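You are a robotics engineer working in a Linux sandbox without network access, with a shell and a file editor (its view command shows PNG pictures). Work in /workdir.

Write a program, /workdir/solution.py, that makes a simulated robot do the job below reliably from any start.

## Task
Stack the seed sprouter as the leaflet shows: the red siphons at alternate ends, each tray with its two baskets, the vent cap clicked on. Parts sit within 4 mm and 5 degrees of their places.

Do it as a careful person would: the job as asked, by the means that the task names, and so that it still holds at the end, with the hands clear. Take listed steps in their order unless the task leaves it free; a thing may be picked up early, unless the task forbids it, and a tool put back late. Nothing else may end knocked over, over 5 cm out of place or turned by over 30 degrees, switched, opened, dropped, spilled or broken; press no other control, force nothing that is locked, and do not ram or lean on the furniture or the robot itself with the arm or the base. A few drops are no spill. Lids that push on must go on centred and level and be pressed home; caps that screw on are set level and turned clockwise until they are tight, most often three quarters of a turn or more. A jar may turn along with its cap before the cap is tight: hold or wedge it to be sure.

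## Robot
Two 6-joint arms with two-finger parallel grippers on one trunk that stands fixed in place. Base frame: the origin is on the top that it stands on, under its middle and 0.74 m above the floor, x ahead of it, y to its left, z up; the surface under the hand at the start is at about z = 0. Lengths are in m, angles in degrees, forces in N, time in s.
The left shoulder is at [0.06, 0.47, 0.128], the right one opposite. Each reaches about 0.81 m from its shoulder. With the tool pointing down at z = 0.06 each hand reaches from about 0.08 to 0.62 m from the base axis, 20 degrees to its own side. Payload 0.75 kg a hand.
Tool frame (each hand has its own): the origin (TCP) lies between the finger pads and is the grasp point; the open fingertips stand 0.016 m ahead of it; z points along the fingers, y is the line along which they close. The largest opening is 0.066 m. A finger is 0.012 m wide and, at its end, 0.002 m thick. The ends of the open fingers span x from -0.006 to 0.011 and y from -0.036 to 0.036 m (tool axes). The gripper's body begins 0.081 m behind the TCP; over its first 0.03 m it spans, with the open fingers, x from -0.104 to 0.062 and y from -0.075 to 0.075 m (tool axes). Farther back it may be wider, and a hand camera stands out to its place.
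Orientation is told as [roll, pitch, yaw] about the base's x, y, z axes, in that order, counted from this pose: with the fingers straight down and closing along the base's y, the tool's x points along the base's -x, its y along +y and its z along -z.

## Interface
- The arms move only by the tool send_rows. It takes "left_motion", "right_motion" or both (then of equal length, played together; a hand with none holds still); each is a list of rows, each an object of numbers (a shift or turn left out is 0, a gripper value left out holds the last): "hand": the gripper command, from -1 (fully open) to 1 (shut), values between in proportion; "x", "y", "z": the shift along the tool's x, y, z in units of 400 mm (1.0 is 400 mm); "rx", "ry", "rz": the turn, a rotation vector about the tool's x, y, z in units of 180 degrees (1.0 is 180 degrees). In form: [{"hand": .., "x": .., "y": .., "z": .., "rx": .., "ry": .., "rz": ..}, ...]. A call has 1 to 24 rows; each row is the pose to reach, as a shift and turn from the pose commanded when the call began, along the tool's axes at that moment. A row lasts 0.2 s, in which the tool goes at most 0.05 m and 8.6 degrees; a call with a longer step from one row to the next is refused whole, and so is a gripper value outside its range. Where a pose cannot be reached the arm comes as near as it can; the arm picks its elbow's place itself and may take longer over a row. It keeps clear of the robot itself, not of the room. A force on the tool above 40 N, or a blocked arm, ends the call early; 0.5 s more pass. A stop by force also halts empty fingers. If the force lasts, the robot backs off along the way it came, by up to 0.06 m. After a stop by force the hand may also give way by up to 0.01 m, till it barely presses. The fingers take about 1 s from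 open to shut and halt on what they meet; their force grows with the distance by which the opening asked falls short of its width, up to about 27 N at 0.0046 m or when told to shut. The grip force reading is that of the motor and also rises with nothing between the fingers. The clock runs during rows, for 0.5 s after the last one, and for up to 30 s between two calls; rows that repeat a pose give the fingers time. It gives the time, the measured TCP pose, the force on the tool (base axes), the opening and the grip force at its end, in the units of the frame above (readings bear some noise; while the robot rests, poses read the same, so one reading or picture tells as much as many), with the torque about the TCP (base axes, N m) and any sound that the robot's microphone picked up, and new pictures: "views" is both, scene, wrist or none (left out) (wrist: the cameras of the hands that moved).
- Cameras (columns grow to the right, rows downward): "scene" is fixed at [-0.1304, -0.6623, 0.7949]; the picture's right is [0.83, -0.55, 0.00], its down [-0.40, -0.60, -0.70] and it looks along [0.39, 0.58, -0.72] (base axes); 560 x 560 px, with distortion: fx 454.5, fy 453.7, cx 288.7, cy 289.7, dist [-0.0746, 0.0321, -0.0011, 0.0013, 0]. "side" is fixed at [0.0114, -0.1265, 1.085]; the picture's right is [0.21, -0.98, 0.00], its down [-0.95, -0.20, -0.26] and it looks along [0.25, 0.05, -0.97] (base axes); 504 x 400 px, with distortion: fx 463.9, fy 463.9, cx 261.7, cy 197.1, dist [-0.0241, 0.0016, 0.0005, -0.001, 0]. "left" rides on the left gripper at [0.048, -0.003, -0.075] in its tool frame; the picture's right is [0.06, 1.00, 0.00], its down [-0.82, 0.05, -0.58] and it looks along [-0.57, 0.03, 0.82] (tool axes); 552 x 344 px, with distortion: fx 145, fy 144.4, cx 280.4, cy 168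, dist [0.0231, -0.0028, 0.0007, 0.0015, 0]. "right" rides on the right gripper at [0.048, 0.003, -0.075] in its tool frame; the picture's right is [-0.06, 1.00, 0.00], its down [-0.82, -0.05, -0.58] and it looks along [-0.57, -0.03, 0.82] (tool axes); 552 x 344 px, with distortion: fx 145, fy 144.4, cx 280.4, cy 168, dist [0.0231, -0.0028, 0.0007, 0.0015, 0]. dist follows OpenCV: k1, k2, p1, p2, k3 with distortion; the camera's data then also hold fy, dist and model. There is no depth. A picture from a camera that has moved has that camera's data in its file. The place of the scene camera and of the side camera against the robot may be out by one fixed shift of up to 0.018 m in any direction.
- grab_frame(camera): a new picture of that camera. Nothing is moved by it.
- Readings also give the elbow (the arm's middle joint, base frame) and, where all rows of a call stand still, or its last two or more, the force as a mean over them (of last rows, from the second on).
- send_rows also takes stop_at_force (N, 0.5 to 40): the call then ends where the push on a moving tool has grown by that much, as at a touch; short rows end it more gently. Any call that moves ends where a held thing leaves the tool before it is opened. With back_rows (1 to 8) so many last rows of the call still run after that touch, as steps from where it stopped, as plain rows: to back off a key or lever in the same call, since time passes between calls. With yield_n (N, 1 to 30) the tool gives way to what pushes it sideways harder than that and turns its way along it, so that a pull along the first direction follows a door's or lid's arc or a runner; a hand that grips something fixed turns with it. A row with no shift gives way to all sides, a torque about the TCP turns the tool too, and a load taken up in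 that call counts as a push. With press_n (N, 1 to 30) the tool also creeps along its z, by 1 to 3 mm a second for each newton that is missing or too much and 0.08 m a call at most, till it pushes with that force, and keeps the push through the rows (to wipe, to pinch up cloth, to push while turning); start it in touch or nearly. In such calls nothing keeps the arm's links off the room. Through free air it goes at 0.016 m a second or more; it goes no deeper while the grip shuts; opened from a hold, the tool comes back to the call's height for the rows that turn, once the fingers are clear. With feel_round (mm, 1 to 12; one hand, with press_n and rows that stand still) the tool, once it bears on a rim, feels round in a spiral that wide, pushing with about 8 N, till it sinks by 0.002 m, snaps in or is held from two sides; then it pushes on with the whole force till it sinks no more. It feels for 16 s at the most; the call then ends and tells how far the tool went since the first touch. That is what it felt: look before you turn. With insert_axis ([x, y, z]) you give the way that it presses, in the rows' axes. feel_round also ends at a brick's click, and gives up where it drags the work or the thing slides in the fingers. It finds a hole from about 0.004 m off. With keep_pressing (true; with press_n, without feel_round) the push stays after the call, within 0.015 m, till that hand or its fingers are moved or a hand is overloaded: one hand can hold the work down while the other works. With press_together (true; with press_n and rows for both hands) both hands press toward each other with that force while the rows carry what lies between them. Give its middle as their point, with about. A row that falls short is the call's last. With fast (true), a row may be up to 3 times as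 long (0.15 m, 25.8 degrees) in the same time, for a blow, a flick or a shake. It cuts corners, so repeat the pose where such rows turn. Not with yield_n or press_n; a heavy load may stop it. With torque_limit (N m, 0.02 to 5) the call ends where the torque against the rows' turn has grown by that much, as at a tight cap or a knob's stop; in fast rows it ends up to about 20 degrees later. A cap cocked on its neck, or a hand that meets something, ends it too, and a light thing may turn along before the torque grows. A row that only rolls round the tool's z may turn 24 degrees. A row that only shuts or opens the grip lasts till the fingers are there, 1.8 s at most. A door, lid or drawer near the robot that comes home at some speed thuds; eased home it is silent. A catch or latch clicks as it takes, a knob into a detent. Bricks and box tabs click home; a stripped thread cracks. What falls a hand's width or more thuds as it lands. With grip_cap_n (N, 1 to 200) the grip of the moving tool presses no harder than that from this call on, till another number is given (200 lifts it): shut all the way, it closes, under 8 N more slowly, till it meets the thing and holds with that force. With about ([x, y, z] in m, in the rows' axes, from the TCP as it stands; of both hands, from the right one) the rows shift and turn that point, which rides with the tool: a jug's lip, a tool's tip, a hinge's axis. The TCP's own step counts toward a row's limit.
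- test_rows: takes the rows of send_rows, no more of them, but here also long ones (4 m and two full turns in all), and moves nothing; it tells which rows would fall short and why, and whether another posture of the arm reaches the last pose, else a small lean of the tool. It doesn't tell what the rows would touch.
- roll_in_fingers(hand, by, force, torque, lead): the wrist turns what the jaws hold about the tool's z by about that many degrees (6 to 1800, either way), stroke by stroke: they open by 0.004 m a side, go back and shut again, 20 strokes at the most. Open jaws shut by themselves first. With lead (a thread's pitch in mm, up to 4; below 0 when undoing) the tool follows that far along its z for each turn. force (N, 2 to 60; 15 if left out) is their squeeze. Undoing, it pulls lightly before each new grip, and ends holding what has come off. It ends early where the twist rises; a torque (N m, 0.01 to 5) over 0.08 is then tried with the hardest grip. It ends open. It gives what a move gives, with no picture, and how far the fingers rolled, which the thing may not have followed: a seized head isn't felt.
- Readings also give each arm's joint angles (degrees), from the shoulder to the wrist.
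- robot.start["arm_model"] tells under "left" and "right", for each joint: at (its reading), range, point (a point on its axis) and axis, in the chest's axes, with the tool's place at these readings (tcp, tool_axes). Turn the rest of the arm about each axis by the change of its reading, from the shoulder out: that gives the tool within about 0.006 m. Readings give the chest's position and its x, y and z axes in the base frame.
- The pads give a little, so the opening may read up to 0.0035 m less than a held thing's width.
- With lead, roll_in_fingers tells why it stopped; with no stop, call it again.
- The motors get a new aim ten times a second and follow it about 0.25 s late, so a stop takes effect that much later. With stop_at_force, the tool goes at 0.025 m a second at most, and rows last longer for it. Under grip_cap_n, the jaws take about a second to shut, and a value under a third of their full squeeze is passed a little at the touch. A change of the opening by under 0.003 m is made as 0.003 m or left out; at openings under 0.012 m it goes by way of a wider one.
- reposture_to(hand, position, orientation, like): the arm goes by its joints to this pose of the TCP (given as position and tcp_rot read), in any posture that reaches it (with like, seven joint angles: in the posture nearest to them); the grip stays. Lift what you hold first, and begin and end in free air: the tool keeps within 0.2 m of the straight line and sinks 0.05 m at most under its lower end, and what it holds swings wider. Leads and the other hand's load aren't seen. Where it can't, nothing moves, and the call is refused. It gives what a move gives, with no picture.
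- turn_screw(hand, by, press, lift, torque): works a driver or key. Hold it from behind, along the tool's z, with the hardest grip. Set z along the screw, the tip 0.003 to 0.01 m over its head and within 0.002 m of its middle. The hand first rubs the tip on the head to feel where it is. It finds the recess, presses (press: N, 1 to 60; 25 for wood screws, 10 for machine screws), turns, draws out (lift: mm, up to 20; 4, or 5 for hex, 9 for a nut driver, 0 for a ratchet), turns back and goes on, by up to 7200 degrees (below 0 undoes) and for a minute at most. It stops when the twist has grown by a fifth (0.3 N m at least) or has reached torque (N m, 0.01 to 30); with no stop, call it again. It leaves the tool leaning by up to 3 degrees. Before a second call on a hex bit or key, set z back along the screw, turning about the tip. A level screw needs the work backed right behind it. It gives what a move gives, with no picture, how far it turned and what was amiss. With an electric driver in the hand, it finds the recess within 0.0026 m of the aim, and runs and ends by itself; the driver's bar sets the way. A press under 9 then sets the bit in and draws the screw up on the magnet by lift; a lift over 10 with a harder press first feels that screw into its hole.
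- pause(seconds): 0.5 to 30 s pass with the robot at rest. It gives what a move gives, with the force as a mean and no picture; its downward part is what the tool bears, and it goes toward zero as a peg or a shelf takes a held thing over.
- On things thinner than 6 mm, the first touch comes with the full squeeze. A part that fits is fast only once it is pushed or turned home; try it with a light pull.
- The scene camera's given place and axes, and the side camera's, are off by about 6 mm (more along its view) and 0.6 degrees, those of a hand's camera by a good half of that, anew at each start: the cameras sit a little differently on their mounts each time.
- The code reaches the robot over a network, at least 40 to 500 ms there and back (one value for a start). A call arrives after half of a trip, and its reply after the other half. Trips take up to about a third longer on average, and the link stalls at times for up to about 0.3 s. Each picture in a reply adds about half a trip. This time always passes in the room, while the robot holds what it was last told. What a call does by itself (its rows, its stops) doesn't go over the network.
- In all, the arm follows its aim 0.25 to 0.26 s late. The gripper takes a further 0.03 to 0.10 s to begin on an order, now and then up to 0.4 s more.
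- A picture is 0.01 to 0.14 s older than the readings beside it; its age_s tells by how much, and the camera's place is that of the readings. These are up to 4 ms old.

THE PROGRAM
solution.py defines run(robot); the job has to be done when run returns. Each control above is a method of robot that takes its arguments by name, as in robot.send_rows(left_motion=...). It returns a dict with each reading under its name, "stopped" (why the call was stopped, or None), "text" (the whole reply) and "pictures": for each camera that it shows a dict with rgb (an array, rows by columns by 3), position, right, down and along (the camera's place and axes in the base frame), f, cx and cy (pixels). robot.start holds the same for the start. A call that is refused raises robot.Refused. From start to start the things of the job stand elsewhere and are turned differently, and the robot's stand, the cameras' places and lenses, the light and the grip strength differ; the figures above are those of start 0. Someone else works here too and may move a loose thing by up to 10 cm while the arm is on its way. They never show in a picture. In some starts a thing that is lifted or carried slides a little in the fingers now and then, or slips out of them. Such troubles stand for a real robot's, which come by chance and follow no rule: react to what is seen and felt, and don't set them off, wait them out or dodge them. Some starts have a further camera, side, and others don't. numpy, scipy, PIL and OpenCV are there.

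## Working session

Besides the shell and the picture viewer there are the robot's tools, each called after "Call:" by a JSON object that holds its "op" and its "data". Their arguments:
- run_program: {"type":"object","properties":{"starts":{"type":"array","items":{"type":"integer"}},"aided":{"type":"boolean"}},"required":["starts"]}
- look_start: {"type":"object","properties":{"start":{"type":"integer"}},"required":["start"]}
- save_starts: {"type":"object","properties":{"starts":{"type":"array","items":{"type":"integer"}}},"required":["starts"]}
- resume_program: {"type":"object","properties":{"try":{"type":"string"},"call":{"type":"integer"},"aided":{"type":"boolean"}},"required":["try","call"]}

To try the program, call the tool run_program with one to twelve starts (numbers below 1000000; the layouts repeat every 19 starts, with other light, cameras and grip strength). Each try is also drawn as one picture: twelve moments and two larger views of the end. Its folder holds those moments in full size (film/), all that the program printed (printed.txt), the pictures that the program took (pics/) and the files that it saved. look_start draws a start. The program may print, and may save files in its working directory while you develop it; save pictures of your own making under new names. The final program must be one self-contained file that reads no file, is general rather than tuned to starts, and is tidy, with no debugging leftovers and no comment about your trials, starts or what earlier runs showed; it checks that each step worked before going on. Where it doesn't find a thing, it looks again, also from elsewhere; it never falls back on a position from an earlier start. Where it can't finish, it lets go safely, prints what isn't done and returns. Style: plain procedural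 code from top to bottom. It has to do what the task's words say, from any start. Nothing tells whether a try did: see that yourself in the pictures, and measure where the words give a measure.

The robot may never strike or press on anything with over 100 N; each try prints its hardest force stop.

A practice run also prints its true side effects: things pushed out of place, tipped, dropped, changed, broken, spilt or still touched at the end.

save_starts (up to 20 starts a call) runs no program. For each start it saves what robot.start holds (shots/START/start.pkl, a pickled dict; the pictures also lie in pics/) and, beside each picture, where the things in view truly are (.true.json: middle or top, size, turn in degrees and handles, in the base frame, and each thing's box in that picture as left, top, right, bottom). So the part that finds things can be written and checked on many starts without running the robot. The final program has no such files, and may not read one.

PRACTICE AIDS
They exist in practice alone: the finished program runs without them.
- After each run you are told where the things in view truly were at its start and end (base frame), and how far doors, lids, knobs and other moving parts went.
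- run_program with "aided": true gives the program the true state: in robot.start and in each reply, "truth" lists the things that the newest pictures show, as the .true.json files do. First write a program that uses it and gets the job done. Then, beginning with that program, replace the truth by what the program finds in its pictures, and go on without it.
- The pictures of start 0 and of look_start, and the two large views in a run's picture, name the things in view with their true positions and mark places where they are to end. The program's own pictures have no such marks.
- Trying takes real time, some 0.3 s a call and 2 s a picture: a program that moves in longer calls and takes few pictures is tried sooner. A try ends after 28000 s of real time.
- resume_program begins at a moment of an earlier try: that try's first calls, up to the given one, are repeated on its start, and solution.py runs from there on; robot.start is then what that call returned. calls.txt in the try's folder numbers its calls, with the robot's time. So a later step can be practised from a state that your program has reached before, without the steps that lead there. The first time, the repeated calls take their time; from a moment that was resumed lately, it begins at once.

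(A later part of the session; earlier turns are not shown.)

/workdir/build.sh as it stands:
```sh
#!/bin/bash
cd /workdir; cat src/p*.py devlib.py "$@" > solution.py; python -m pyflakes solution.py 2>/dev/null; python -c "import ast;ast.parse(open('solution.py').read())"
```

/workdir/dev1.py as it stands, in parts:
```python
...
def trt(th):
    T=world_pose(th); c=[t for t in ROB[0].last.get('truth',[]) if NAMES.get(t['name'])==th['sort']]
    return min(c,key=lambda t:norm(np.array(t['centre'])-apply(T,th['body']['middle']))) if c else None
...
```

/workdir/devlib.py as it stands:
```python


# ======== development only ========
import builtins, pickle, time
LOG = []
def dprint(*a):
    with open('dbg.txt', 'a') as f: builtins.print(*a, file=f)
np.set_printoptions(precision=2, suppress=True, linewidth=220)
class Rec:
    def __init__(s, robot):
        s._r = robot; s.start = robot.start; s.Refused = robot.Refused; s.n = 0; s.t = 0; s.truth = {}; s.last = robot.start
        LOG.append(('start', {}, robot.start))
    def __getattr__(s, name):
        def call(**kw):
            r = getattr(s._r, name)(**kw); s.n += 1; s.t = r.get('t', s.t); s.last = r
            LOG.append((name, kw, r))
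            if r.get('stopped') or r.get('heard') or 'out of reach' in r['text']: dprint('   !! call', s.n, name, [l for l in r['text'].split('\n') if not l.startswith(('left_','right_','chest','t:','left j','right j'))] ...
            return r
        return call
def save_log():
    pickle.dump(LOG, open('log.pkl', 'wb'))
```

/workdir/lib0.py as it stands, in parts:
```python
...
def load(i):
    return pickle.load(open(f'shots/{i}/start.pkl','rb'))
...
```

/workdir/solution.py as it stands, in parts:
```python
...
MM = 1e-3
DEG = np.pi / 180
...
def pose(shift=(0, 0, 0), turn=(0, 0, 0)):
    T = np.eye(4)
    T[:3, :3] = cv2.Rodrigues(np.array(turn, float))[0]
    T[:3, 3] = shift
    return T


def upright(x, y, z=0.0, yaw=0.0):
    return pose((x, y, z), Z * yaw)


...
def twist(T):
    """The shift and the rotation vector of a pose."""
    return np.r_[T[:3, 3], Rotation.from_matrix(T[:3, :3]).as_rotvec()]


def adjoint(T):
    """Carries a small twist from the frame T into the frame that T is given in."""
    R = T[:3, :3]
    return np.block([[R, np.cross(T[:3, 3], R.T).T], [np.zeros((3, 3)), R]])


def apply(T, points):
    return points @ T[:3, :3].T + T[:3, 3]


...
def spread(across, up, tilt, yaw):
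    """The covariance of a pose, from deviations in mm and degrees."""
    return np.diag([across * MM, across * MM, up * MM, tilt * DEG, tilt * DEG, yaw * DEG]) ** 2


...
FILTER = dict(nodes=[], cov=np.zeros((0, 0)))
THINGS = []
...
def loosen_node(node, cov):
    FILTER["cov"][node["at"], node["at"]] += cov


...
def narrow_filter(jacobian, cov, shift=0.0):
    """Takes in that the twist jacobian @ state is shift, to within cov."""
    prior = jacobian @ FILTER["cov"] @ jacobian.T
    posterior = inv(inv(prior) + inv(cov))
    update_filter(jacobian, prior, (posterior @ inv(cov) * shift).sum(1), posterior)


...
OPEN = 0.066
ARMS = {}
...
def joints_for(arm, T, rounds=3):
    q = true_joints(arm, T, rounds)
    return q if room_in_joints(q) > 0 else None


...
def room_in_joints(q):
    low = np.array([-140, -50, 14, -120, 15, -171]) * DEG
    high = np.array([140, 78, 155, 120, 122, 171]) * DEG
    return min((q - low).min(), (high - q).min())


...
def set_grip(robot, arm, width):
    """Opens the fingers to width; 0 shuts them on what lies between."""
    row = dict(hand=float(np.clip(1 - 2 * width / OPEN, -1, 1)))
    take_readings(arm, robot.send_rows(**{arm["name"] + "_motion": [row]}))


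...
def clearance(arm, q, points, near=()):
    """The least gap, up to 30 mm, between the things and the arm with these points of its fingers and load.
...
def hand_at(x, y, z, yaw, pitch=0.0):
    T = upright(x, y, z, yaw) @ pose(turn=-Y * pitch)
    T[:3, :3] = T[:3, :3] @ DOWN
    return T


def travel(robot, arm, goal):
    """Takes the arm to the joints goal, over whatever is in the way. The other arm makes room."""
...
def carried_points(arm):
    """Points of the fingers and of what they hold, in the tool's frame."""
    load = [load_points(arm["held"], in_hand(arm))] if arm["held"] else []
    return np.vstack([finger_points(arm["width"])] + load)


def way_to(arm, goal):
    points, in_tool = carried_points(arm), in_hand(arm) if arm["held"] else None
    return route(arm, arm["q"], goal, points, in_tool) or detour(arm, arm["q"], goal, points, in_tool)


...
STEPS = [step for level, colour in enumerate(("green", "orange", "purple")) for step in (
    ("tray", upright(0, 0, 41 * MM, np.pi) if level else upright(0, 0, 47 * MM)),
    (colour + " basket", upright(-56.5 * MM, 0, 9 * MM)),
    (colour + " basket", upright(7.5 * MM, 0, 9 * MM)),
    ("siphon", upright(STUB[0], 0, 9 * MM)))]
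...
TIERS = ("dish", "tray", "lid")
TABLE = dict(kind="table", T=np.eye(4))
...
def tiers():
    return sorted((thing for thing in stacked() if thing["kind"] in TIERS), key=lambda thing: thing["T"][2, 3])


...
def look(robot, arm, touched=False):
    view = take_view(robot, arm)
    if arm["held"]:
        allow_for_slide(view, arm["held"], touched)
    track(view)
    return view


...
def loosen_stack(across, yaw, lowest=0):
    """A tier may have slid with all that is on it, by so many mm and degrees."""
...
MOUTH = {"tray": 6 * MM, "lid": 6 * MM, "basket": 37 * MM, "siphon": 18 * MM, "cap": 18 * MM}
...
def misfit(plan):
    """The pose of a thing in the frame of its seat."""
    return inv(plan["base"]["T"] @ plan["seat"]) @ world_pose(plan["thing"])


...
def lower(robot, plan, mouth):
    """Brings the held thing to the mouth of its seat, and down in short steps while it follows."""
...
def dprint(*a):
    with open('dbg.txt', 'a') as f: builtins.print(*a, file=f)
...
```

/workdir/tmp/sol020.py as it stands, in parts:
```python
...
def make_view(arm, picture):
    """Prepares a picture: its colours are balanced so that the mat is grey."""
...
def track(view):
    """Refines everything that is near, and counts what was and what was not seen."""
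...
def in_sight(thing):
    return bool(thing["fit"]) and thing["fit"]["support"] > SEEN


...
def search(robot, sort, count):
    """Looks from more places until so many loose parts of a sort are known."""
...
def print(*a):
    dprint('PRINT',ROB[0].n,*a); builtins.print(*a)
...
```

```bash
cd /workdir; cp -r src tmp/src020; cat > dev3.py <<'EOF'

# experiment: tiers only, deliberate offsets, several inspection views
import copy
STEPS[:]=[s for s in STEPS if s[0] in TIERS]
RNG=np.random.default_rng(0)
EPS=[]
def clear_the_way(robot): pass
def straighten(robot): pass
def insert(robot, plan):
    global RNG
    if not EPS: RNG=np.random.default_rng(int(abs(tiers()[0]['T'][0,3])*1e7))
    th=plan['thing']
    if not th.get('spoilt') and RNG.random()<0.7:
        th['spoilt']=True
        d=np.array([RNG.choice([-1,1])*RNG.uniform(2.5,4.5),0,0]) if RNG.random()<0.75 else np.array([0,RNG.choice([-1,1])*RNG.uniform(2,4),0])
    else: d=np.zeros(3)
    plan['true_seat']=plan['seat']; plan['off']=d
    plan['seat']=plan['seat']@pose(d*MM)
    dprint('  OFFSET',d)
    lower(robot,plan,MOUTH[th['kind']])
    # the program believes it to be centred
    arm=plan['arm']; plan['seat']=plan['true_seat']
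    if d.any(): th['T']=th['T']@pose(-d*MM*0.6)
def cand_view(arm,place,back,above,pitch):
    camera = (hand_at(0, 0, 0, 0, pitch * DEG) @ arm["mount"])[:3, 3]
    for aside in np.array([0, 0.02, 0.04]) * arm["side"]:
        hand = hand_at(-back - camera[0], aside, above - camera[2], 0, pitch * DEG)
        q = joints_for(arm, upright(*place, -arm["side"] * 10 * DEG) @ hand)
        if (q is not None and room_in_joints(q) > 8 * DEG and clearance(arm, q, carried_points(arm)) > 15 * MM and way_to(arm, q)): return q
def inspect(robot, plan):
    thing, base = plan["thing"], plan["base"]
    thing["placed"] = True
    for t in THINGS: t['fit']=None
    ep=dict(state=pickle.dumps(dict(THINGS=THINGS,FILTER=FILTER,ARMS=ARMS,TABLE=TABLE,plan=plan)),views=[],off=plan['off'])
    loosen_stack(1, 0.6)
    look(robot, plan["arm"]); ep['views'].append(('top',plan['arm']['name'],robot.n,plan['arm']['width']))
    t,b=trt(thing),trt(base); ep['true']=(t,b)
    top=apply(thing['T'],thing['shape'][0]['corners'])[:,2].max(); place=np.r_[thing['T'][:2,3],top]
    loosen_node(thing,spread(1,1,1,0.5))
    for arm in sorted(ARMS.values(), key=lambda arm: arm["resting"]):
        set_grip(robot,arm,OPEN)
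        for name,(back,above,pitch) in dict(A=(0.11,0.14,20),B=(0.13,0.10,26),C=(0.15,0.07,34)).items():
            q=cand_view(arm,place,back,above,pitch)
            if q is not None:
                travel(robot,arm,q); dprint('   view',name,arm['name']); look(robot,arm); ep['views'].append((name,arm['name'],robot.n,arm['width']))
    EPS.append(ep); pickle.dump(EPS,open('eps.pkl','wb'))
    thing["placed"] = t['tilt']==0 and abs(t['foot_top_z'][0]-(base['T']@plan['seat'])[2,3])<0.0025
    dprint('   VERDICT',thing['placed'],t['tilt'],t['foot_top_z'],t['centre'],b and b['centre'])
    if thing["placed"] and thing["kind"] in TIERS:
        jacobian = np.zeros((6, len(FILTER["cov"])))
        jacobian[:, thing["at"]] = np.eye(6)
        jacobian[:, base["at"]] = -adjoint(inv(thing["T"]) @ base["T"])
        narrow_filter(jacobian, spread(0.8, 0.2, 0.1, 0.6), -twist(misfit(plan)))
EOF
./build.sh dev1.py dev3.py; cp solution.py tmp/sol021.py
```

```text
(no output)
```

Call:
{"op": "run_program", "data": {"starts": [58,59,61,17,7,52,20,56], "aided": true}}

```text
start 58: the program ran to its end; ended at 452 s after 282 calls; force stops 0; side effects: none; picture: runs/021_start58/film.png
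truly, at the start (base frame, m): sprouter dish middle [0.287, 0.059, 0.026], turned -86.0 degrees; sprouter tray middle [0.061, 0.228, 0.023], turned 1.0 degrees; siphon cap middle [0.077, 0.055, 0.015], turned -165.0 degrees; green seed basket middle [0.441, 0.353, 0.015], turned 114.0 degrees; green seed basket middle [0.399, 0.193, 0.015], turned -174.0 degrees; sprouter tray middle [0.069, -0.216, 0.023], turned 59.0 degrees; siphon cap middle [0.169, 0.138, 0.015], turned -90.0 degrees; orange seed basket middle [0.532, 0.079, 0.015], turned 38.0 degrees; orange seed basket middle [0.419, -0.008, 0.015], turned 29.0 degrees; sprouter tray middle [0.249, 0.285, 0.023], turned -90.0 degrees; siphon cap middle [0.084, -0.014, 0.015], turned 115.0 degrees; purple seed basket middle [0.444, -0.145, 0.015], turned -33.0 degrees; purple seed basket middle [0.45, -0.283, 0.015], turned -17.0 degrees; sprouter lid middle [0.321, -0.166, 0.014], turned 86.0 degrees; vent cap middle [0.206, -0.101, 0.011], turned 1.0 degrees; sprouter leaflet middle [0.604, -0.24, 0.133], turned -90.0 degrees
truly, at the end (base frame, m): sprouter dish middle [0.287, 0.059, 0.026], turned -86.0 degrees; sprouter tray middle [0.287, 0.059, 0.07], turned -87.0 degrees; siphon cap middle [0.077, 0.055, 0.015], turned -165.0 degrees; green seed basket middle [0.441, 0.353, 0.015], turned 114.0 degrees; green seed basket middle [0.399, 0.193, 0.015], turned -174.0 degrees; sprouter tray middle [0.288, 0.06, 0.111], turned 93.0 degrees; siphon cap middle [0.169, 0.138, 0.015], turned -90.0 degrees; orange seed basket middle [0.532, 0.079, 0.015], turned 38.0 degrees; orange seed basket middle [0.419, -0.008, 0.015], turned 29.0 degrees; sprouter tray middle [0.288, 0.06, 0.152], turned -87.0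 degrees; siphon cap middle [0.084, -0.014, 0.015], turned 115.0 degrees; purple seed basket middle [0.444, -0.145, 0.015], turned -33.0 degrees; purple seed basket middle [0.45, -0.283, 0.015], turned -17.0 degrees; sprouter lid middle [0.288, 0.06, 0.184], turned 93.0 degrees; vent cap middle [0.206, -0.101, 0.011], turned 1.0 degrees
The sprouter is stacked.

start 59: the program ran to its end; ended at 433 s after 257 calls; force stops 0; side effects: none; picture: runs/021_start59/film.png
truly, at the start (base frame, m): sprouter dish middle [0.316, -0.013, 0.026], turned -88.0 degrees; sprouter tray middle [0.226, 0.231, 0.023], turned -95.0 degrees; siphon cap middle [0.226, 0.022, 0.015], turned 97.0 degrees; green seed basket middle [0.511, 0.348, 0.015], turned 31.0 degrees; green seed basket middle [0.539, 0.137, 0.015], turned -109.0 degrees; sprouter tray middle [0.264, -0.261, 0.023], turned -92.0 degrees; siphon cap middle [0.175, 0.101, 0.015], turned 140.0 degrees; orange seed basket middle [0.468, 0.026, 0.015], turned -174.0 degrees; orange seed basket middle [0.467, -0.076, 0.015], turned -83.0 degrees; sprouter tray middle [0.353, 0.239, 0.023], turned -95.0 degrees; siphon cap middle [0.114, 0.082, 0.015], turned 154.0 degrees; purple seed basket middle [0.481, -0.245, 0.015], turned -9.0 degrees; purple seed basket middle [0.468, -0.409, 0.015], turned -64.0 degrees; sprouter lid middle [0.38, -0.221, 0.014], turned -87.0 degrees; vent cap middle [0.192, -0.057, 0.011], turned -179.0 degrees; sprouter leaflet middle [0.644, -0.19, 0.133], turned -89.0 degrees
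truly, at the end (base frame, m): sprouter dish middle [0.316, -0.013, 0.026], turned -88.0 degrees; sprouter tray middle [0.316, -0.015, 0.152], turned -88.0 degrees; siphon cap middle [0.226, 0.022, 0.015], turned 97.0 degrees; green seed basket middle [0.511, 0.348, 0.015], turned 31.0 degrees; green seed basket middle [0.539, 0.137, 0.015], turned -109.0 degrees; sprouter tray middle [0.316, -0.015, 0.111], turned 92.0 degrees; siphon cap middle [0.175, 0.101, 0.015], turned 140.0 degrees; orange seed basket middle [0.468, 0.026, 0.015], turned -174.0 degrees; orange seed basket middle [0.467, -0.076, 0.015], turned -83.0 degrees; sprouter tray middle [0.316, -0.014, 0.07], turned -88.0 degrees; siphon cap middle [0.114, 0.082, 0.015], turned 154.0 degrees; purple seed basket middle [0.481, -0.245, 0.015], turned -9.0 degrees; purple seed basket middle [0.468, -0.409, 0.015], turned -64.0 degrees; sprouter lid middle [0.316, -0.015, 0.184], turned 92.0 degrees; vent cap middle [0.192, -0.057, 0.011], turned -179.0 degrees
The sprouter is stacked.

start 61: the program ran to its end; ended at 762 s after 476 calls; force stops 0; side effects: none; picture: runs/021_start61/film.png
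truly, at the start (base frame, m): sprouter dish middle [0.264, -0.009, 0.026], turned -85.0 degrees; sprouter tray middle [0.142, 0.226, 0.023], turned -96.0 degrees; siphon cap middle [0.158, 0.082, 0.015], turned -68.0 degrees; green seed basket middle [0.442, 0.319, 0.015], turned -96.0 degrees; green seed basket middle [0.578, 0.128, 0.015], turned -135.0 degrees; sprouter tray middle [0.045, -0.219, 0.023], turned 12.0 degrees; siphon cap middle [0.169, 0.027, 0.015], turned 105.0 degrees; orange seed basket middle [0.378, 0.041, 0.015], turned 174.0 degrees; orange seed basket middle [0.407, -0.063, 0.015], turned -176.0 degrees; sprouter tray middle [0.297, 0.238, 0.023], turned -76.0 degrees; siphon cap middle [0.099, -0.001, 0.015], turned -11.0 degrees; purple seed basket middle [0.373, -0.179, 0.015], turned 7.0 degrees; purple seed basket middle [0.42, -0.293, 0.015], turned -10.0 degrees; sprouter lid middle [0.288, -0.378, 0.014], turned 118.0 degrees; vent cap middle [0.123, -0.088, 0.011], turned -56.0 degrees; sprouter leaflet middle [0.583, -0.263, 0.133], turned -93.0 degrees
truly, at the end (base frame, m): sprouter dish middle [0.264, -0.009, 0.026], turned -85.0 degrees; sprouter tray middle [0.262, -0.007, 0.152], turned -85.0 degrees; siphon cap middle [0.158, 0.082, 0.015], turned -68.0 degrees; green seed basket middle [0.442, 0.319, 0.015], turned -96.0 degrees; green seed basket middle [0.578, 0.128, 0.015], turned -135.0 degrees; sprouter tray middle [0.263, -0.007, 0.111], turned 95.0 degrees; siphon cap middle [0.169, 0.027, 0.015], turned 105.0 degrees; orange seed basket middle [0.378, 0.041, 0.015], turned 174.0 degrees; orange seed basket middle [0.407, -0.063, 0.015], turned -176.0 degrees; sprouter tray middle [0.263, -0.008, 0.07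], turned -85.0 degrees; siphon cap middle [0.099, -0.001, 0.015], turned -11.0 degrees; purple seed basket middle [0.373, -0.179, 0.015], turned 7.0 degrees; purple seed basket middle [0.42, -0.293, 0.015], turned -10.0 degrees; sprouter lid middle [0.262, -0.006, 0.184], turned -85.0 degrees; vent cap middle [0.123, -0.088, 0.011], turned -56.0 degrees; sprouter leaflet middle [0.583, -0.263, 0.133], turned -93.0 degrees
The sprouter is stacked.

start 17: the program ran to its end; ended at 585 s after 350 calls; force stops 0; side effects: none; picture: runs/021_start17/film.png
truly, at the start (base frame, m): sprouter dish middle [0.282, 0.023, 0.026], turned -85.0 degrees; sprouter tray middle [0.139, 0.251, 0.023], turned -31.0 degrees; siphon cap middle [0.118, 0.095, 0.015], turned -129.0 degrees; green seed basket middle [0.55, 0.312, 0.015], turned 59.0 degrees; green seed basket middle [0.533, 0.153, 0.015], turned -105.0 degrees; sprouter tray middle [0.13, -0.206, 0.023], turned -147.0 degrees; siphon cap middle [0.092, -0.084, 0.015], turned 131.0 degrees; orange seed basket middle [0.424, 0.117, 0.015], turned 10.0 degrees; orange seed basket middle [0.425, -0.012, 0.015], turned -23.0 degrees; sprouter tray middle [0.33, 0.291, 0.023], turned -88.0 degrees; siphon cap middle [0.162, 0.099, 0.015], turned -104.0 degrees; purple seed basket middle [0.451, -0.148, 0.015], turned 8.0 degrees; purple seed basket middle [0.415, -0.378, 0.015], turned 151.0 degrees; sprouter lid middle [0.306, -0.204, 0.014], turned -100.0 degrees; vent cap middle [0.098, -0.032, 0.011], turned 145.0 degrees; sprouter leaflet middle [0.604, -0.24, 0.133], turned -90.0 degrees
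truly, at the end (base frame, m): sprouter dish middle [0.282, 0.023, 0.026], turned -85.0 degrees; sprouter tray middle [0.281, 0.021, 0.152], turned -85.0 degrees; siphon cap middle [0.118, 0.095, 0.015], turned -129.0 degrees; green seed basket middle [0.55, 0.312, 0.015], turned 59.0 degrees; green seed basket middle [0.533, 0.153, 0.015], turned -105.0 degrees; sprouter tray middle [0.281, 0.022, 0.111], turned 95.0 degrees; siphon cap middle [0.092, -0.084, 0.015], turned 131.0 degrees; orange seed basket middle [0.424, 0.117, 0.015], turned 10.0 degrees; orange seed basket middle [0.425, -0.012, 0.015], turned -23.0 degrees; sprouter tray middle [0.282, 0.022, 0.07], turned -85.0 degrees; siphon cap middle [0.162, 0.099, 0.015], turned -104.0 degrees; purple seed basket middle [0.451, -0.148, 0.015], turned 8.0 degrees; purple seed basket middle [0.415, -0.378, 0.015], turned 151.0 degrees; sprouter lid middle [0.281, 0.02, 0.184], turned 95.0 degrees; vent cap middle [0.098, -0.032, 0.011], turned 145.0 degrees; sprouter leaflet middle [0.604, -0.24, 0.133], turned -90.0 degrees
The sprouter is stacked.

start 7: the program ran to its end; ended at 801 s after 434 calls; force stops 0; side effects: none; picture: runs/021_start7/film.png
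truly, at the start (base frame, m): sprouter dish middle [0.346, -0.022, 0.026], turned -102.0 degrees; sprouter tray middle [0.174, 0.173, 0.023], turned 180.0 degrees; siphon cap middle [0.202, 0.077, 0.015], turned -18.0 degrees; green seed basket middle [0.599, 0.18, 0.015], turned 171.0 degrees; green seed basket middle [0.507, 0.186, 0.015], turned 15.0 degrees; sprouter tray middle [0.178, -0.27, 0.023], turned 65.0 degrees; siphon cap middle [0.166, -0.085, 0.015], turned -144.0 degrees; orange seed basket middle [0.522, 0.064, 0.015], turned -39.0 degrees; orange seed basket middle [0.469, -0.068, 0.015], turned 2.0 degrees; sprouter tray middle [0.376, 0.218, 0.023], turned -81.0 degrees; siphon cap middle [0.114, -0.099, 0.015], turned -137.0 degrees; purple seed basket middle [0.494, -0.185, 0.015], turned 85.0 degrees; purple seed basket middle [0.494, -0.309, 0.015], turned 25.0 degrees; sprouter lid middle [0.358, -0.262, 0.014], turned -73.0 degrees; vent cap middle [0.213, -0.011, 0.011], turned -43.0 degrees; sprouter leaflet middle [0.654, -0.29, 0.133], turned -90.0 degrees
truly, at the end (base frame, m): sprouter dish middle [0.346, -0.022, 0.026], turned -102.0 degrees; sprouter tray middle [0.346, -0.021, 0.07], turned -102.0 degrees; siphon cap middle [0.202, 0.077, 0.015], turned -18.0 degrees; green seed basket middle [0.599, 0.18, 0.015], turned 171.0 degrees; green seed basket middle [0.507, 0.186, 0.015], turned 15.0 degrees; sprouter tray middle [0.346, -0.02, 0.111], turned 78.0 degrees; siphon cap middle [0.166, -0.085, 0.015], turned -144.0 degrees; orange seed basket middle [0.522, 0.064, 0.015], turned -39.0 degrees; orange seed basket middle [0.469, -0.068, 0.015], turned 2.0 degrees; sprouter tray middle [0.345, -0.02, 0.152], turned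 -102.0 degrees; siphon cap middle [0.114, -0.099, 0.015], turned -137.0 degrees; purple seed basket middle [0.494, -0.185, 0.015], turned 85.0 degrees; purple seed basket middle [0.494, -0.309, 0.015], turned 25.0 degrees; sprouter lid middle [0.345, -0.019, 0.184], turned -102.0 degrees; vent cap middle [0.213, -0.011, 0.011], turned -43.0 degrees
the stack is not where it was; trying again
The sprouter is stacked.

start 52: the program ran to its end; ended at 632 s after 348 calls; force stops 0; side effects: none; picture: runs/021_start52/film.png
truly, at the start (base frame, m): sprouter dish middle [0.272, -0.082, 0.026], turned -93.0 degrees; sprouter tray middle [0.135, 0.122, 0.023], turned -17.0 degrees; siphon cap middle [0.135, -0.042, 0.015], turned 69.0 degrees; green seed basket middle [0.479, 0.226, 0.015], turned 151.0 degrees; green seed basket middle [0.42, 0.105, 0.015], turned -12.0 degrees; sprouter tray middle [0.203, -0.307, 0.023], turned -83.0 degrees; siphon cap middle [0.168, -0.084, 0.015], turned -173.0 degrees; orange seed basket middle [0.411, -0.005, 0.015], turned -103.0 degrees; orange seed basket middle [0.402, -0.131, 0.015], turned 4.0 degrees; sprouter tray middle [0.296, 0.148, 0.023], turned -88.0 degrees; siphon cap middle [0.161, -0.178, 0.015], turned 148.0 degrees; purple seed basket middle [0.42, -0.245, 0.015], turned -1.0 degrees; purple seed basket middle [0.327, -0.46, 0.015], turned -123.0 degrees; sprouter lid middle [0.327, -0.29, 0.014], turned -90.0 degrees; vent cap middle [0.073, -0.225, 0.011], turned 180.0 degrees; sprouter leaflet middle [0.58, -0.359, 0.133], turned -92.0 degrees
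truly, at the end (base frame, m): sprouter dish middle [0.272, -0.082, 0.026], turned -93.0 degrees; sprouter tray middle [0.272, -0.084, 0.152], turned -93.0 degrees; siphon cap middle [0.135, -0.042, 0.015], turned 69.0 degrees; green seed basket middle [0.479, 0.226, 0.015], turned 151.0 degrees; green seed basket middle [0.42, 0.105, 0.015], turned -12.0 degrees; sprouter tray middle [0.272, -0.083, 0.111], turned 87.0 degrees; siphon cap middle [0.168, -0.084, 0.015], turned -173.0 degrees; orange seed basket middle [0.411, -0.005, 0.015], turned -103.0 degrees; orange seed basket middle [0.402, -0.131, 0.015], turned 4.0 degrees; sprouter tray middle [0.272, -0.082, 0.07], turned -93.0 degrees; siphon cap middle [0.161, -0.178, 0.015], turned 148.0 degrees; purple seed basket middle [0.42, -0.245, 0.015], turned -1.0 degrees; purple seed basket middle [0.327, -0.46, 0.015], turned -123.0 degrees; sprouter lid middle [0.272, -0.084, 0.184], turned 86.0 degrees; vent cap middle [0.073, -0.225, 0.011], turned 180.0 degrees; sprouter leaflet middle [0.58, -0.359, 0.133], turned -92.0 degrees
The sprouter is stacked.

start 20: the program ran to its end; ended at 427 s after 233 calls; force stops 0; side effects: none; picture: runs/021_start20/film.png
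truly, at the start (base frame, m): sprouter dish middle [0.287, 0.059, 0.026], turned -86.0 degrees; sprouter tray middle [0.061, 0.228, 0.023], turned 1.0 degrees; siphon cap middle [0.077, 0.055, 0.015], turned -165.0 degrees; green seed basket middle [0.441, 0.353, 0.015], turned 114.0 degrees; green seed basket middle [0.399, 0.193, 0.015], turned -174.0 degrees; sprouter tray middle [0.069, -0.216, 0.023], turned 59.0 degrees; siphon cap middle [0.169, 0.138, 0.015], turned -90.0 degrees; orange seed basket middle [0.532, 0.079, 0.015], turned 38.0 degrees; orange seed basket middle [0.419, -0.008, 0.015], turned 29.0 degrees; sprouter tray middle [0.249, 0.285, 0.023], turned -90.0 degrees; siphon cap middle [0.084, -0.014, 0.015], turned 115.0 degrees; purple seed basket middle [0.444, -0.145, 0.015], turned -33.0 degrees; purple seed basket middle [0.45, -0.283, 0.015], turned -17.0 degrees; sprouter lid middle [0.321, -0.166, 0.014], turned 86.0 degrees; vent cap middle [0.206, -0.101, 0.011], turned 1.0 degrees; sprouter leaflet middle [0.604, -0.24, 0.133], turned -90.0 degrees
truly, at the end (base frame, m): sprouter dish middle [0.287, 0.059, 0.026], turned -86.0 degrees; sprouter tray middle [0.289, 0.06, 0.152], turned -86.0 degrees; siphon cap middle [0.077, 0.055, 0.015], turned -165.0 degrees; green seed basket middle [0.441, 0.353, 0.015], turned 114.0 degrees; green seed basket middle [0.399, 0.193, 0.015], turned -174.0 degrees; sprouter tray middle [0.289, 0.06, 0.111], turned 94.0 degrees; siphon cap middle [0.169, 0.138, 0.015], turned -90.0 degrees; orange seed basket middle [0.532, 0.079, 0.015], turned 38.0 degrees; orange seed basket middle [0.419, -0.008, 0.015], turned 29.0 degrees; sprouter tray middle [0.288, 0.059, 0.07], turned -86.0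 degrees; siphon cap middle [0.084, -0.014, 0.015], turned 115.0 degrees; purple seed basket middle [0.444, -0.145, 0.015], turned -33.0 degrees; purple seed basket middle [0.45, -0.283, 0.015], turned -17.0 degrees; sprouter lid middle [0.29, 0.061, 0.184], turned 94.0 degrees; vent cap middle [0.206, -0.101, 0.011], turned 1.0 degrees; sprouter leaflet middle [0.604, -0.24, 0.133], turned -90.0 degrees
The sprouter is stacked.

start 56: the program ran to its end; ended at 418 s after 254 calls; force stops 0; side effects: none; picture: runs/021_start56/film.png
truly, at the start (base frame, m): sprouter dish middle [0.324, -0.019, 0.026], turned -93.0 degrees; sprouter tray middle [0.124, 0.159, 0.023], turned 87.0 degrees; siphon cap middle [0.216, 0.017, 0.015], turned -110.0 degrees; green seed basket middle [0.565, 0.299, 0.015], turned -16.0 degrees; green seed basket middle [0.569, 0.168, 0.015], turned 124.0 degrees; sprouter tray middle [0.09, -0.191, 0.023], turned -164.0 degrees; siphon cap middle [0.212, 0.068, 0.015], turned 86.0 degrees; orange seed basket middle [0.493, 0.045, 0.015], turned 120.0 degrees; orange seed basket middle [0.468, -0.059, 0.015], turned -60.0 degrees; sprouter tray middle [0.354, 0.208, 0.023], turned -101.0 degrees; siphon cap middle [0.206, -0.031, 0.015], turned -71.0 degrees; purple seed basket middle [0.44, -0.188, 0.015], turned -2.0 degrees; purple seed basket middle [0.473, -0.357, 0.015], turned 2.0 degrees; sprouter lid middle [0.333, -0.263, 0.014], turned 102.0 degrees; vent cap middle [0.126, -0.056, 0.011], turned 112.0 degrees; sprouter leaflet middle [0.641, -0.349, 0.133], turned -86.0 degrees
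truly, at the end (base frame, m): sprouter dish middle [0.324, -0.019, 0.026], turned -93.0 degrees; sprouter tray middle [0.325, -0.018, 0.152], turned -93.0 degrees; siphon cap middle [0.216, 0.017, 0.015], turned -110.0 degrees; green seed basket middle [0.565, 0.299, 0.015], turned -16.0 degrees; green seed basket middle [0.569, 0.168, 0.015], turned 124.0 degrees; sprouter tray middle [0.325, -0.018, 0.111], turned 87.0 degrees; siphon cap middle [0.212, 0.068, 0.015], turned 86.0 degrees; orange seed basket middle [0.493, 0.045, 0.015], turned 120.0 degrees; orange seed basket middle [0.468, -0.059, 0.015], turned -60.0 degrees; sprouter tray middle [0.325, -0.018, 0.07], turned -93.0 degrees; siphon cap middle [0.206, -0.031, 0.015], turned -71.0 degrees; purple seed basket middle [0.44, -0.188, 0.015], turned -2.0 degrees; purple seed basket middle [0.473, -0.357, 0.015], turned 2.0 degrees; sprouter lid middle [0.325, -0.018, 0.184], turned -93.0 degrees; vent cap middle [0.126, -0.056, 0.011], turned 112.0 degrees
The sprouter is stacked.
```

```bash
cd /workdir; cat > y2.py <<'EOF'
# offline: replay inspections with chosen views
import sys,pickle,glob,numpy as np
src=''.join(open(f).read() for f in sorted(glob.glob('src/p*.py')))
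g={'__name__':'s'}; exec(compile(src,'sol','exec'),g)
globals().update({k:v for k,v in g.items() if k not in('__name__',)})
np.set_printoptions(precision=1,suppress=True,linewidth=220)
def restore(ep):
    S=pickle.loads(ep['state'])
    THINGS[:]=S['THINGS']; FILTER.update(S['FILTER']); ARMS.clear(); ARMS.update(S['ARMS']); g['TABLE']=S['TABLE']
    return S['plan']
def episodes(pat='runs/021_*'):
    for d in sorted(glob.glob(pat)):
        L=pickle.load(open(d+'/log.pkl','rb'))
        for k,ep in enumerate(pickle.load(open(d+'/eps.pkl','rb'))):
            yield d[5:],k,ep,L
def view_of(L,v):
    name,an,n,w=v; arm=ARMS[an]; arm['width']=w
    return make_view(arm,L[n][2]['pictures'][an])
def high(plan):
    T=misfit(plan); return apply(T,plan['thing']['body']['corners']*(1,1,0))[:,2].max()*1e3
def f6(t): return '[%4.1f %4.1f %4.1f |%4.1f %4.1f %4.1f]'%tuple(np.r_[t[:3]*1e3,t[3:]/DEG])
if __name__=='__main__':
  for d,k,ep,L in episodes():
    t,b=ep['true']; plan=restore(ep)
    zs=(plan['base']['T']@plan['seat'])[2,3]
    bad=not(t['tilt']==0 and abs(t['foot_top_z'][0]-zs)<0.0025)
    out=[]
    for names in (['top'],['top','A0'],['top','B0'],['top','C0'],['top','A0','A1'],['top','B0','B1']):
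        plan=restore(ep); plan['thing']['placed']=True; loosen_stack(1,0.6)
        ok=True
        for nm in names:
            v=[v for v in ep['views'] if v[0]==nm[0] and (v[1]==plan['arm']['name'])==(nm[1]=='0')] if nm!='top' else ep['views'][:1]
            if not v: ok=False; break
            track(view_of(L,v[0]))
            if nm=='top': loosen_node(plan['thing'],spread(0.5,1,1,0.3))
        out.append('%5.1f%s'%(high(plan),' ' if in_sight(plan['thing']) else '?') if ok else '   -  ')
    print(d,k,plan['thing']['kind'][:3],'BAD' if bad else 'ok ',t['tilt'],ep['off'][:2],*out)
EOF
export OMP_NUM_THREADS=1; time python y2.py
```

```text
021_start17 0 tra BAD 2 [-4.4  0. ]   4.1    5.3    5.2    4.2    4.8    4.7 
021_start17 1 tra ok  0 [0. 0.]   0.3    0.4    0.3?  -0.5    0.1    0.3 
021_start17 2 tra ok  0 [-3.3  0. ]   0.2    1.4    0.1?   0.1?   1.7    0.1 
021_start17 3 tra BAD 3 [ 0.  -3.4]   5.5    4.8    5.7    6.3    4.8?   5.9 
021_start17 4 tra ok  0 [0. 0.]   0.7    0.3    0.2    0.9    0.3?   0.3 
021_start17 5 lid BAD 0 [3.5 0. ]   6.8    8.8    8.6    6.2    8.0    8.5 
021_start17 6 lid ok  0 [0. 0.]   0.9    4.9    3.7    1.0?   4.4    3.3 
021_start20 0 tra ok  0 [0. 0.]   1.7    1.8    1.9    1.7?   1.4    1.5 
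021_start20 1 tra ok  0 [0. 0.]  -0.6    0.1   -0.6?  -0.3    0.0    0.6 
021_start20 2 tra ok  0 [-3.3  0. ]  -0.1   -0.1    0.0    1.2    0.5    0.6 
021_start20 3 lid ok  0 [0. 0.]   2.3     -     3.0    2.3?    -     3.0 
021_start52 0 tra BAD 2 [-3.6  0. ]   5.7    4.3    7.5   10.8    4.5    6.4 
021_start52 1 tra ok  0 [0. 0.]   0.1    0.0    1.3    0.1?   0.0?   1.3?
021_start52 2 tra ok  0 [0. 0.]  -0.5   -0.2   -0.4?  -0.5?  -0.2?   1.8 
021_start52 3 tra ok  0 [0. 0.]  -0.5    0.3   -0.4?   4.0     -    -0.3?
021_start52 4 lid BAD 3 [0.  2.1]   6.2    5.2    6.9    6.3?    -     6.2 
021_start52 5 lid ok  0 [0. 0.]   0.5    1.7    2.8    0.5?    -     2.4 
021_start56 0 tra ok  0 [0. 0.]   1.0   -0.3    0.4   -0.3   -0.3    0.0 
021_start56 1 tra ok  0 [0. 0.]  -0.1    0.9    0.1    1.8    0.5    0.1?
021_start56 2 tra ok  0 [0. 0.]   0.0    0.9    2.0    1.9    0.7    1.1 
021_start56 3 lid BAD 2 [2.5 0. ]   5.4    7.0    6.5    5.6?   6.8    6.4 
021_start56 4 lid ok  0 [0. 0.]   1.1    2.6    2.4    1.1?   2.3    2.4 
021_start58 0 tra ok  0 [3.4 0. ]  -0.7    0.3    0.6    5.9    0.1    0.3 
021_start58 1 tra BAD 2 [-2.6  0. ]   3.5    4.7    5.7    1.4    4.8    6.1 
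021_start58 2 tra ok  0 [0. 0.]   0.4    0.4    0.7    1.7    0.2    0.7?
021_start58 3 tra BAD 2 [-3.4  0. ]   5.8    5.6    5.5    7.0     -     5.7 
021_start58 4 tra ok  0 [0. 0.]   0.9    0.3    0.6    1.1    0.1    0.4 
021_start58 5 lid ok  0 [-3.  0.]  -0.5    2.5    3.2   -0.4?   2.8    2.9 
021_start59 0 tra ok  0 [0. 0.]  -0.5   -1.1    1.5    8.1   -0.8    0.8 
021_start59 1 tra ok  0 [-2.6  0. ]  -0.3   -0.3   -0.3    0.2   -0.4   -0.1 
021_start59 2 tra ok  0 [0. 0.]  -0.9   -0.3    0.2    1.7   -0.4    0.5 
021_start59 3 lid BAD 2 [3.6 0. ]   4.6    8.0    6.4    4.7?   7.7    6.6 
021_start59 4 lid ok  0 [0. 0.]   1.0    1.3    1.8    1.0?   1.2    1.8 
021_start61 0 tra BAD 2 [4.4 0. ]   2.4    3.7    3.9    4.9    4.5    4.3 
021_start61 1 tra ok  0 [0. 0.]   0.0   -0.8   -0.8    0.0   -0.7   -0.9 
021_start61 2 tra BAD 2 [3.9 0. ]   3.7    4.4    5.0    5.4    4.9    5.2 
021_start61 3 tra BAD 2 [0. 0.]   4.2    5.2    5.2    5.5    5.2    5.2 
021_start61 4 tra BAD 2 [0. 0.]   4.9    4.8    4.9    5.7    5.1    5.0 
021_start61 5 tra BAD 2 [0. 0.]   4.6    4.6    5.1    5.4    5.1    5.3 
021_start61 6 tra ok  0 [0. 0.]  -0.3   -0.5    0.2    0.7   -0.1    0.1 
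021_start61 7 tra BAD 2 [3.4 0. ]   5.6    5.7    6.5    6.6    6.0    5.9 
021_start61 8 tra ok  0 [0. 0.]   0.1    0.2   -0.4    1.5   -0.1   -0.5 
021_start61 9 lid ok  0 [3.2 0. ]   0.6    2.2    2.1    0.7?   2.8    2.3 
021_start7 0 tra BAD 3 [ 0. -4.]   4.8    4.6    4.7    4.9?   4.7    4.5 
021_start7 1 tra ok  0 [0. 0.]  -0.7   -0.5    0.2   -0.7?  -0.3    0.1 
021_start7 2 tra ok  0 [3.7 0. ]   2.0    0.4    2.8    3.3    0.2    1.5 
021_start7 3 tra BAD 2 [-4.3  0. ]   4.8    5.4    5.1    5.7    5.5    4.8 
021_start7 4 tra ok  0 [0. 0.]   0.2   -0.1    0.6    2.3    0.1    0.5 
021_start7 5 lid BAD 2 [3.3 0. ]   5.2    6.6    6.8    5.2?   6.6    7.2 
021_start7 6 lid BAD 2 [0. 0.]   5.0    5.6    6.9    5.1?   5.7    6.8 
021_start7 7 lid ok  0 [0. 0.]   1.6    1.7    2.5    1.4?   1.7    2.1 
real	2m11.928s
user	2m10.643s
sys	0m0.968s
```

```bash
cd /workdir; grep -v "settle\|view\|grip" runs/021_start61/dbg.txt | awk '/PICK/{c++} c>=3 && c<=7' | cut -c1-220 | awk '/look/{n++; if (p) next} /PLACE/{p=0} /PICK/{p=1} {print}' | head -70; grep -h "side" runs/020_start*/dbg.txt | grep true | python -c "
import sys,re,numpy as np
D=[]
for l in sys.stdin:
    m=re.search(r'est (\[\[.*\]\]) true (\[\[.*\]\])',l)
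    if not m: continue
    e,t=np.array(eval(m.group(1))),np.array(eval(m.group(2)))
    if e.shape==t.shape: D.append(e-t)
D=np.array(D); print(len(D),D.mean(0),D.std(0))"
```

```text
PICK tray [0.047, -0.21, -0.0] right 90 0 cost 0.0 call 121 t 183.2
  PLACE on tray call 133
   look 135 thing 0.94/0.44 base 1.00/0.42 rel[  0.5  28.7  53.7 | -0.1   0.2  -0.0] SLID[ -0.0   0.0  -2.6 |  0.2   0.1  -0.2] TRUE [0.234, -0.007] yaw 94.0 tilt 0 z [0.142, 0.189]
  OFFSET [3.93 0.   0.  ]
  LOWER nudge [0. 0. 0.]
   look 137 thing 0.93/0.36 base - rel[ -1.1  -0.4   9.1 |  0.5   0.4  -0.2] d[ -0.0  -0.0  -0.0 |  0.0   0.1  -0.0] TRUE [0.264, -0.002] yaw 94.0 tilt 1 z [0.097, 0.145]
   dip 142 rel[  0.5  -1.0   1.4 | -0.0   0.1   0.2] lag 5.5 F [-0.5, -1.3, 5.4]
   look 143 thing 0.88/0.34 base - rel[  0.9  -0.9   1.5 |  0.1   0.0   0.2] d[  0.3   0.0   0.1 |  0.1  -0.1  -0.0] TRUE [0.264, -0.001] yaw 95.0 tilt 1 z [0.089, 0.139]
   look 146 thing 1.00/0.42 base - rel[  7.7  -0.9   1.4 | -0.2  -1.4   0.1]  TRUE [0.264, -0.001] yaw 95.0 tilt 2 z [0.088, 0.139]
   look 150 thing 0.97/0.49 base 1.00/0.14 rel[  7.9  -1.1   1.4 | -0.6  -1.6   0.2]  TRUE [0.264, -0.001] yaw 95.0 tilt 2 z [0.088, 0.139]
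   look 152 thing 0.93/0.37 base 1.00/0.14 rel[  7.9  -1.1   1.9 | -0.7  -1.7   0.2]  TRUE [0.264, -0.001] yaw 95.0 tilt 2 z [0.088, 0.139]
   look 154 thing 0.69/0.31 base 1.00/0.14 rel[  7.9  -0.9   2.3 | -0.6  -1.7   0.1]  TRUE [0.264, -0.001] yaw 95.0 tilt 2 z [0.088, 0.139]
   look 160 thing 0.98/0.54 base 1.00/0.12 rel[  7.9  -0.8   2.4 | -0.6  -1.8   0.1]  TRUE [0.264, -0.001] yaw 95.0 tilt 2 z [0.088, 0.139]
   look 162 thing 0.91/0.35 base 1.00/0.14 rel[  7.9  -0.9   2.4 | -0.5  -1.8   0.1]  TRUE [0.264, -0.001] yaw 95.0 tilt 2 z [0.088, 0.139]
   look 164 thing 0.87/0.27 base 1.00/0.14 rel[  7.9  -0.8   2.7 | -0.8  -1.8   0.2]  TRUE [0.264, -0.001] yaw 95.0 tilt 2 z [0.088, 0.139]
   VERDICT False 2 [0.088, 0.139] [0.264, -0.001, 0.114] [0.264, -0.008, 0.07]
  DONE tray False
PICK tray [0.267, 0.004, 0.09] right 90 0 cost 0.0 call 164 t 250.1
  PLACE on tray call 177
   look 179 thing 0.94/0.44 base 1.00/0.42 rel[ -0.2  30.4  60.2 |  0.1   0.2   0.1] d[  0.0  -0.0  -0.0 |  0.0  -0.0  -0.0] TRUE [0.233, -0.007] yaw 95.0 tilt 0 z [0.149, 0.195]
  OFFSET [0. 0. 0.]
  LOWER nudge [0. 0. 0.]
   look 181 thing 0.93/0.36 base - rel[ -0.8  -0.2  10.9 | -0.0   0.1  -0.1] d[  0.0  -0.0  -0.0 | -0.0   0.0  -0.0] TRUE [0.264, -0.006] yaw 94.0 tilt 0 z [0.099, 0.146]
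   dip 184 rel[  0.3  -0.2   1.2 |  0.2   0.3  -0.1] lag 5.4 F [-3.8, -10.8, 6.8]
   look 185 thing 0.94/0.34 base - rel[  1.0  -0.5   2.2 | -0.1  -1.3  -0.2] SLID[  0.8  -0.2   1.0 | -0.3  -1.6  -0.1] TRUE [0.264, -0.005] yaw 94.0 tilt 2 z [0.088, 0.139]
   look 188 thing 1.00/0.41 base - rel[  3.4  -0.4   1.8 | -0.4  -1.4  -0.1]  TRUE [0.264, -0.005] yaw 94.0 tilt 2 z [0.088, 0.139]
   look 192 thing 0.90/0.49 base 1.00/0.12 rel[  3.7  -0.6   1.7 | -0.7  -2.0   0.0]  TRUE [0.264, -0.005] yaw 94.0 tilt 2 z [0.088, 0.139]
   look 194 thing 0.93/0.37 base 1.00/0.14 rel[  3.7  -0.7   2.1 | -0.7  -1.8  -0.1]  TRUE [0.264, -0.005] yaw 94.0 tilt 2 z [0.088, 0.139]
   look 196 thing 0.77/0.31 base 1.00/0.14 rel[  3.7  -0.7   2.3 | -0.7  -1.7  -0.1]  TRUE [0.264, -0.005] yaw 94.0 tilt 2 z [0.088, 0.139]
   look 202 thing 0.98/0.53 base 1.00/0.12 rel[  3.7  -0.5   2.4 | -0.7  -1.7  -0.2]  TRUE [0.264, -0.005] yaw 94.0 tilt 2 z [0.088, 0.139]
   look 204 thing 0.90/0.35 base 1.00/0.13 rel[  3.7  -0.5   2.3 | -0.7  -1.7  -0.2]  TRUE [0.264, -0.005] yaw 94.0 tilt 2 z [0.088, 0.139]
   look 206 thing 0.78/0.29 base 1.00/0.14 rel[  3.7  -0.5   2.4 | -0.7  -1.7  -0.2]  TRUE [0.264, -0.005] yaw 94.0 tilt 2 z [0.088, 0.139]
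   VERDICT False 2 [0.088, 0.139] [0.264, -0.005, 0.114] [0.264, -0.008, 0.07]
  DONE tray False
PICK tray [0.267, -0.0, 0.09] right 90 0 cost 0.0 call 206 t 316.4
  PLACE on tray call 219
   look 221 thing 0.94/0.43 base 1.00/0.42 rel[ -0.0  29.5  57.9 | -0.2   0.3   0.2] d[  0.0  -0.0  -0.0 | -0.0  -0.0   0.0] TRUE [0.234, -0.007] yaw 95.0 tilt 0 z [0.146, 0.193]
  OFFSET [0. 0. 0.]
  LOWER nudge [0. 0. 0.]
   look 223 thing 0.93/0.36 base - rel[ -0.2   0.7  11.3 |  0.1   0.1   0.2] d[ -0.0  -0.0  -0.0 | -0.0  -0.0   0.0] TRUE [0.263, -0.005] yaw 95.0 tilt 0 z [0.099, 0.146]
   dip 230 rel[  0.2   0.0   1.3 |  0.1   0.2   0.0] lag 5.4 F [-2.4, -1.9, 8.1]
   look 231 thing 0.93/0.34 base - rel[  1.0  -0.2   2.3 | -0.1  -1.4   0.1] SLID[  0.8  -0.1   1.1 | -0.2  -1.7   0.1] TRUE [0.263, -0.005] yaw 95.0 tilt 2 z [0.088, 0.139]
   look 234 thing 1.00/0.42 base - rel[  3.3   0.1   2.0 | -0.0  -1.9   0.1]  TRUE [0.264, -0.005] yaw 95.0 tilt 2 z [0.088, 0.139]
   look 238 thing 0.98/0.49 base 1.00/0.14 rel[  3.6  -0.2   1.8 | -0.3  -1.8   0.1]  TRUE [0.264, -0.005] yaw 95.0 tilt 2 z [0.088, 0.139]
   look 240 thing 0.85/0.36 base 1.00/0.14 rel[  3.7  -0.3   2.1 | -0.4  -1.6  -0.0]  TRUE [0.264, -0.005] yaw 95.0 tilt 2 z [0.088, 0.139]
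   look 242 thing 0.81/0.29 base 1.00/0.13 rel[  3.7  -0.2   2.5 | -0.4  -1.7   0.0]  TRUE [0.264, -0.005] yaw 95.0 tilt 2 z [0.088, 0.139]
   look 248 thing 0.97/0.54 base 1.00/0.12 rel[  3.6  -0.1   2.5 | -0.4  -1.7   0.1]  TRUE [0.264, -0.005] yaw 95.0 tilt 2 z [0.088, 0.139]
   look 250 thing 0.91/0.36 base 1.00/0.12 rel[  3.6  -0.2   2.5 | -0.5  -1.7   0.0]  TRUE [0.264, -0.005] yaw 95.0 tilt 2 z [0.088, 0.139]
   look 252 thing 0.91/0.29 base 1.00/0.13 rel[  3.7  -0.2   2.5 | -0.6  -1.7  -0.0]  TRUE [0.264, -0.005] yaw 95.0 tilt 2 z [0.088, 0.139]
   VERDICT False 2 [0.088, 0.139] [0.264, -0.005, 0.114] [0.264, -0.008, 0.07]
  DONE tray False
PICK tray [0.267, -0.001, 0.09] right 90 0 cost 0.0 call 252 t 387.7
  PLACE on tray call 268
   look 270 thing 0.94/0.44 base 1.00/0.42 rel[ -0.2  29.1  58.9 | -0.1   0.3  -0.1] d[  0.0   0.0   0.0 |  0.0  -0.0   0.0] TRUE [0.234, -0.007] yaw 94.0 tilt 1 z [0.147, 0.195]
  OFFSET [0. 0. 0.]
  LOWER nudge [0. 0. 0.]
   look 272 thing 0.93/0.34 base - rel[  0.3   1.6   9.5 |  0.2   0.2   0.4] d[ -0.0  -0.0  -0.0 | -0.0  -0.0   0.0] TRUE [0.262, -0.005] yaw 95.0 tilt 0 z [0.097, 0.145]
   dip 278 rel[  0.1  -0.6   0.9 | -0.1   0.4   0.0] lag 5.1 F [-3.5, -8.2, 4.7]
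   look 279 thing 0.93/0.35 base - rel[  1.1  -0.6   2.1 | -0.0  -1.5   0.1] SLID[  0.9  -0.0   1.2 |  0.1  -1.9   0.1] TRUE [0.264, -0.005] yaw 95.0 tilt 2 z [0.088, 0.139]
   look 282 thing 1.00/0.42 base - rel[  3.4  -0.5   1.9 | -0.2  -1.7   0.2]  TRUE [0.264, -0.005] yaw 95.0 tilt 2 z [0.088, 0.139]
   look 286 thing 0.97/0.49 base 1.00/0.13 rel[  3.7  -0.9   1.6 | -0.5  -1.7   0.2]  TRUE [0.264, -0.005] yaw 95.0 tilt 2 z [0.088, 0.139]
   look 288 thing 0.93/0.35 base 1.00/0.14 rel[  3.7  -0.9   2.0 | -0.6  -1.7   0.2]  TRUE [0.264, -0.005] yaw 95.0 tilt 2 z [0.088, 0.139]
   look 290 thing 0.74/0.29 base 1.00/0.14 rel[  3.8  -0.8   2.4 | -0.5  -1.7   0.1]  TRUE [0.264, -0.005] yaw 95.0 tilt 2 z [0.088, 0.139]
   look 296 thing 0.97/0.55 base 1.00/0.12 rel[  3.8  -0.7   2.4 | -0.5  -1.7   0.1]  TRUE [0.264, -0.005] yaw 95.0 tilt 2 z [0.088, 0.139]
   look 298 thing 0.91/0.35 base 1.00/0.14 rel[  3.8  -0.8   2.4 | -0.5  -1.8   0.2]  TRUE [0.264, -0.005] yaw 95.0 tilt 2 z [0.088, 0.139]
   look 300 thing 0.76/0.27 base 1.00/0.14 rel[  3.8  -0.8   2.4 | -0.6  -1.7   0.2]  TRUE [0.264, -0.005] yaw 95.0 tilt 2 z [0.088, 0.139]
   VERDICT False 2 [0.088, 0.139] [0.264, -0.005, 0.114] [0.264, -0.008, 0.07]
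  DONE tray False
PICK tray [0.268, -0.001, 0.09] right 90 0 cost 0.0 call 300 t 465.5
  PLACE on tray call 313
52 [[-0.40192308  0.41153846]
 [-0.40576923  0.24807692]
 [ 0.36153846  0.01923077]
 [ 0.575      -0.40384615]] [[0.97497345 1.00300584]
 [0.5411574  0.54011765]
 [0.91444684 1.18760238]
 [0.56017683 0.53599711]]
```

```bash
cd /workdir; python - <<'EOF'
import cv2,numpy as np
ims=[cv2.imread(f'runs/021_start61/ov_{n}.jpg') for n in (179,185,188)]
cv2.imwrite('tmp/a.png',np.vstack(ims))
EOF
```

```text
(no output)
```

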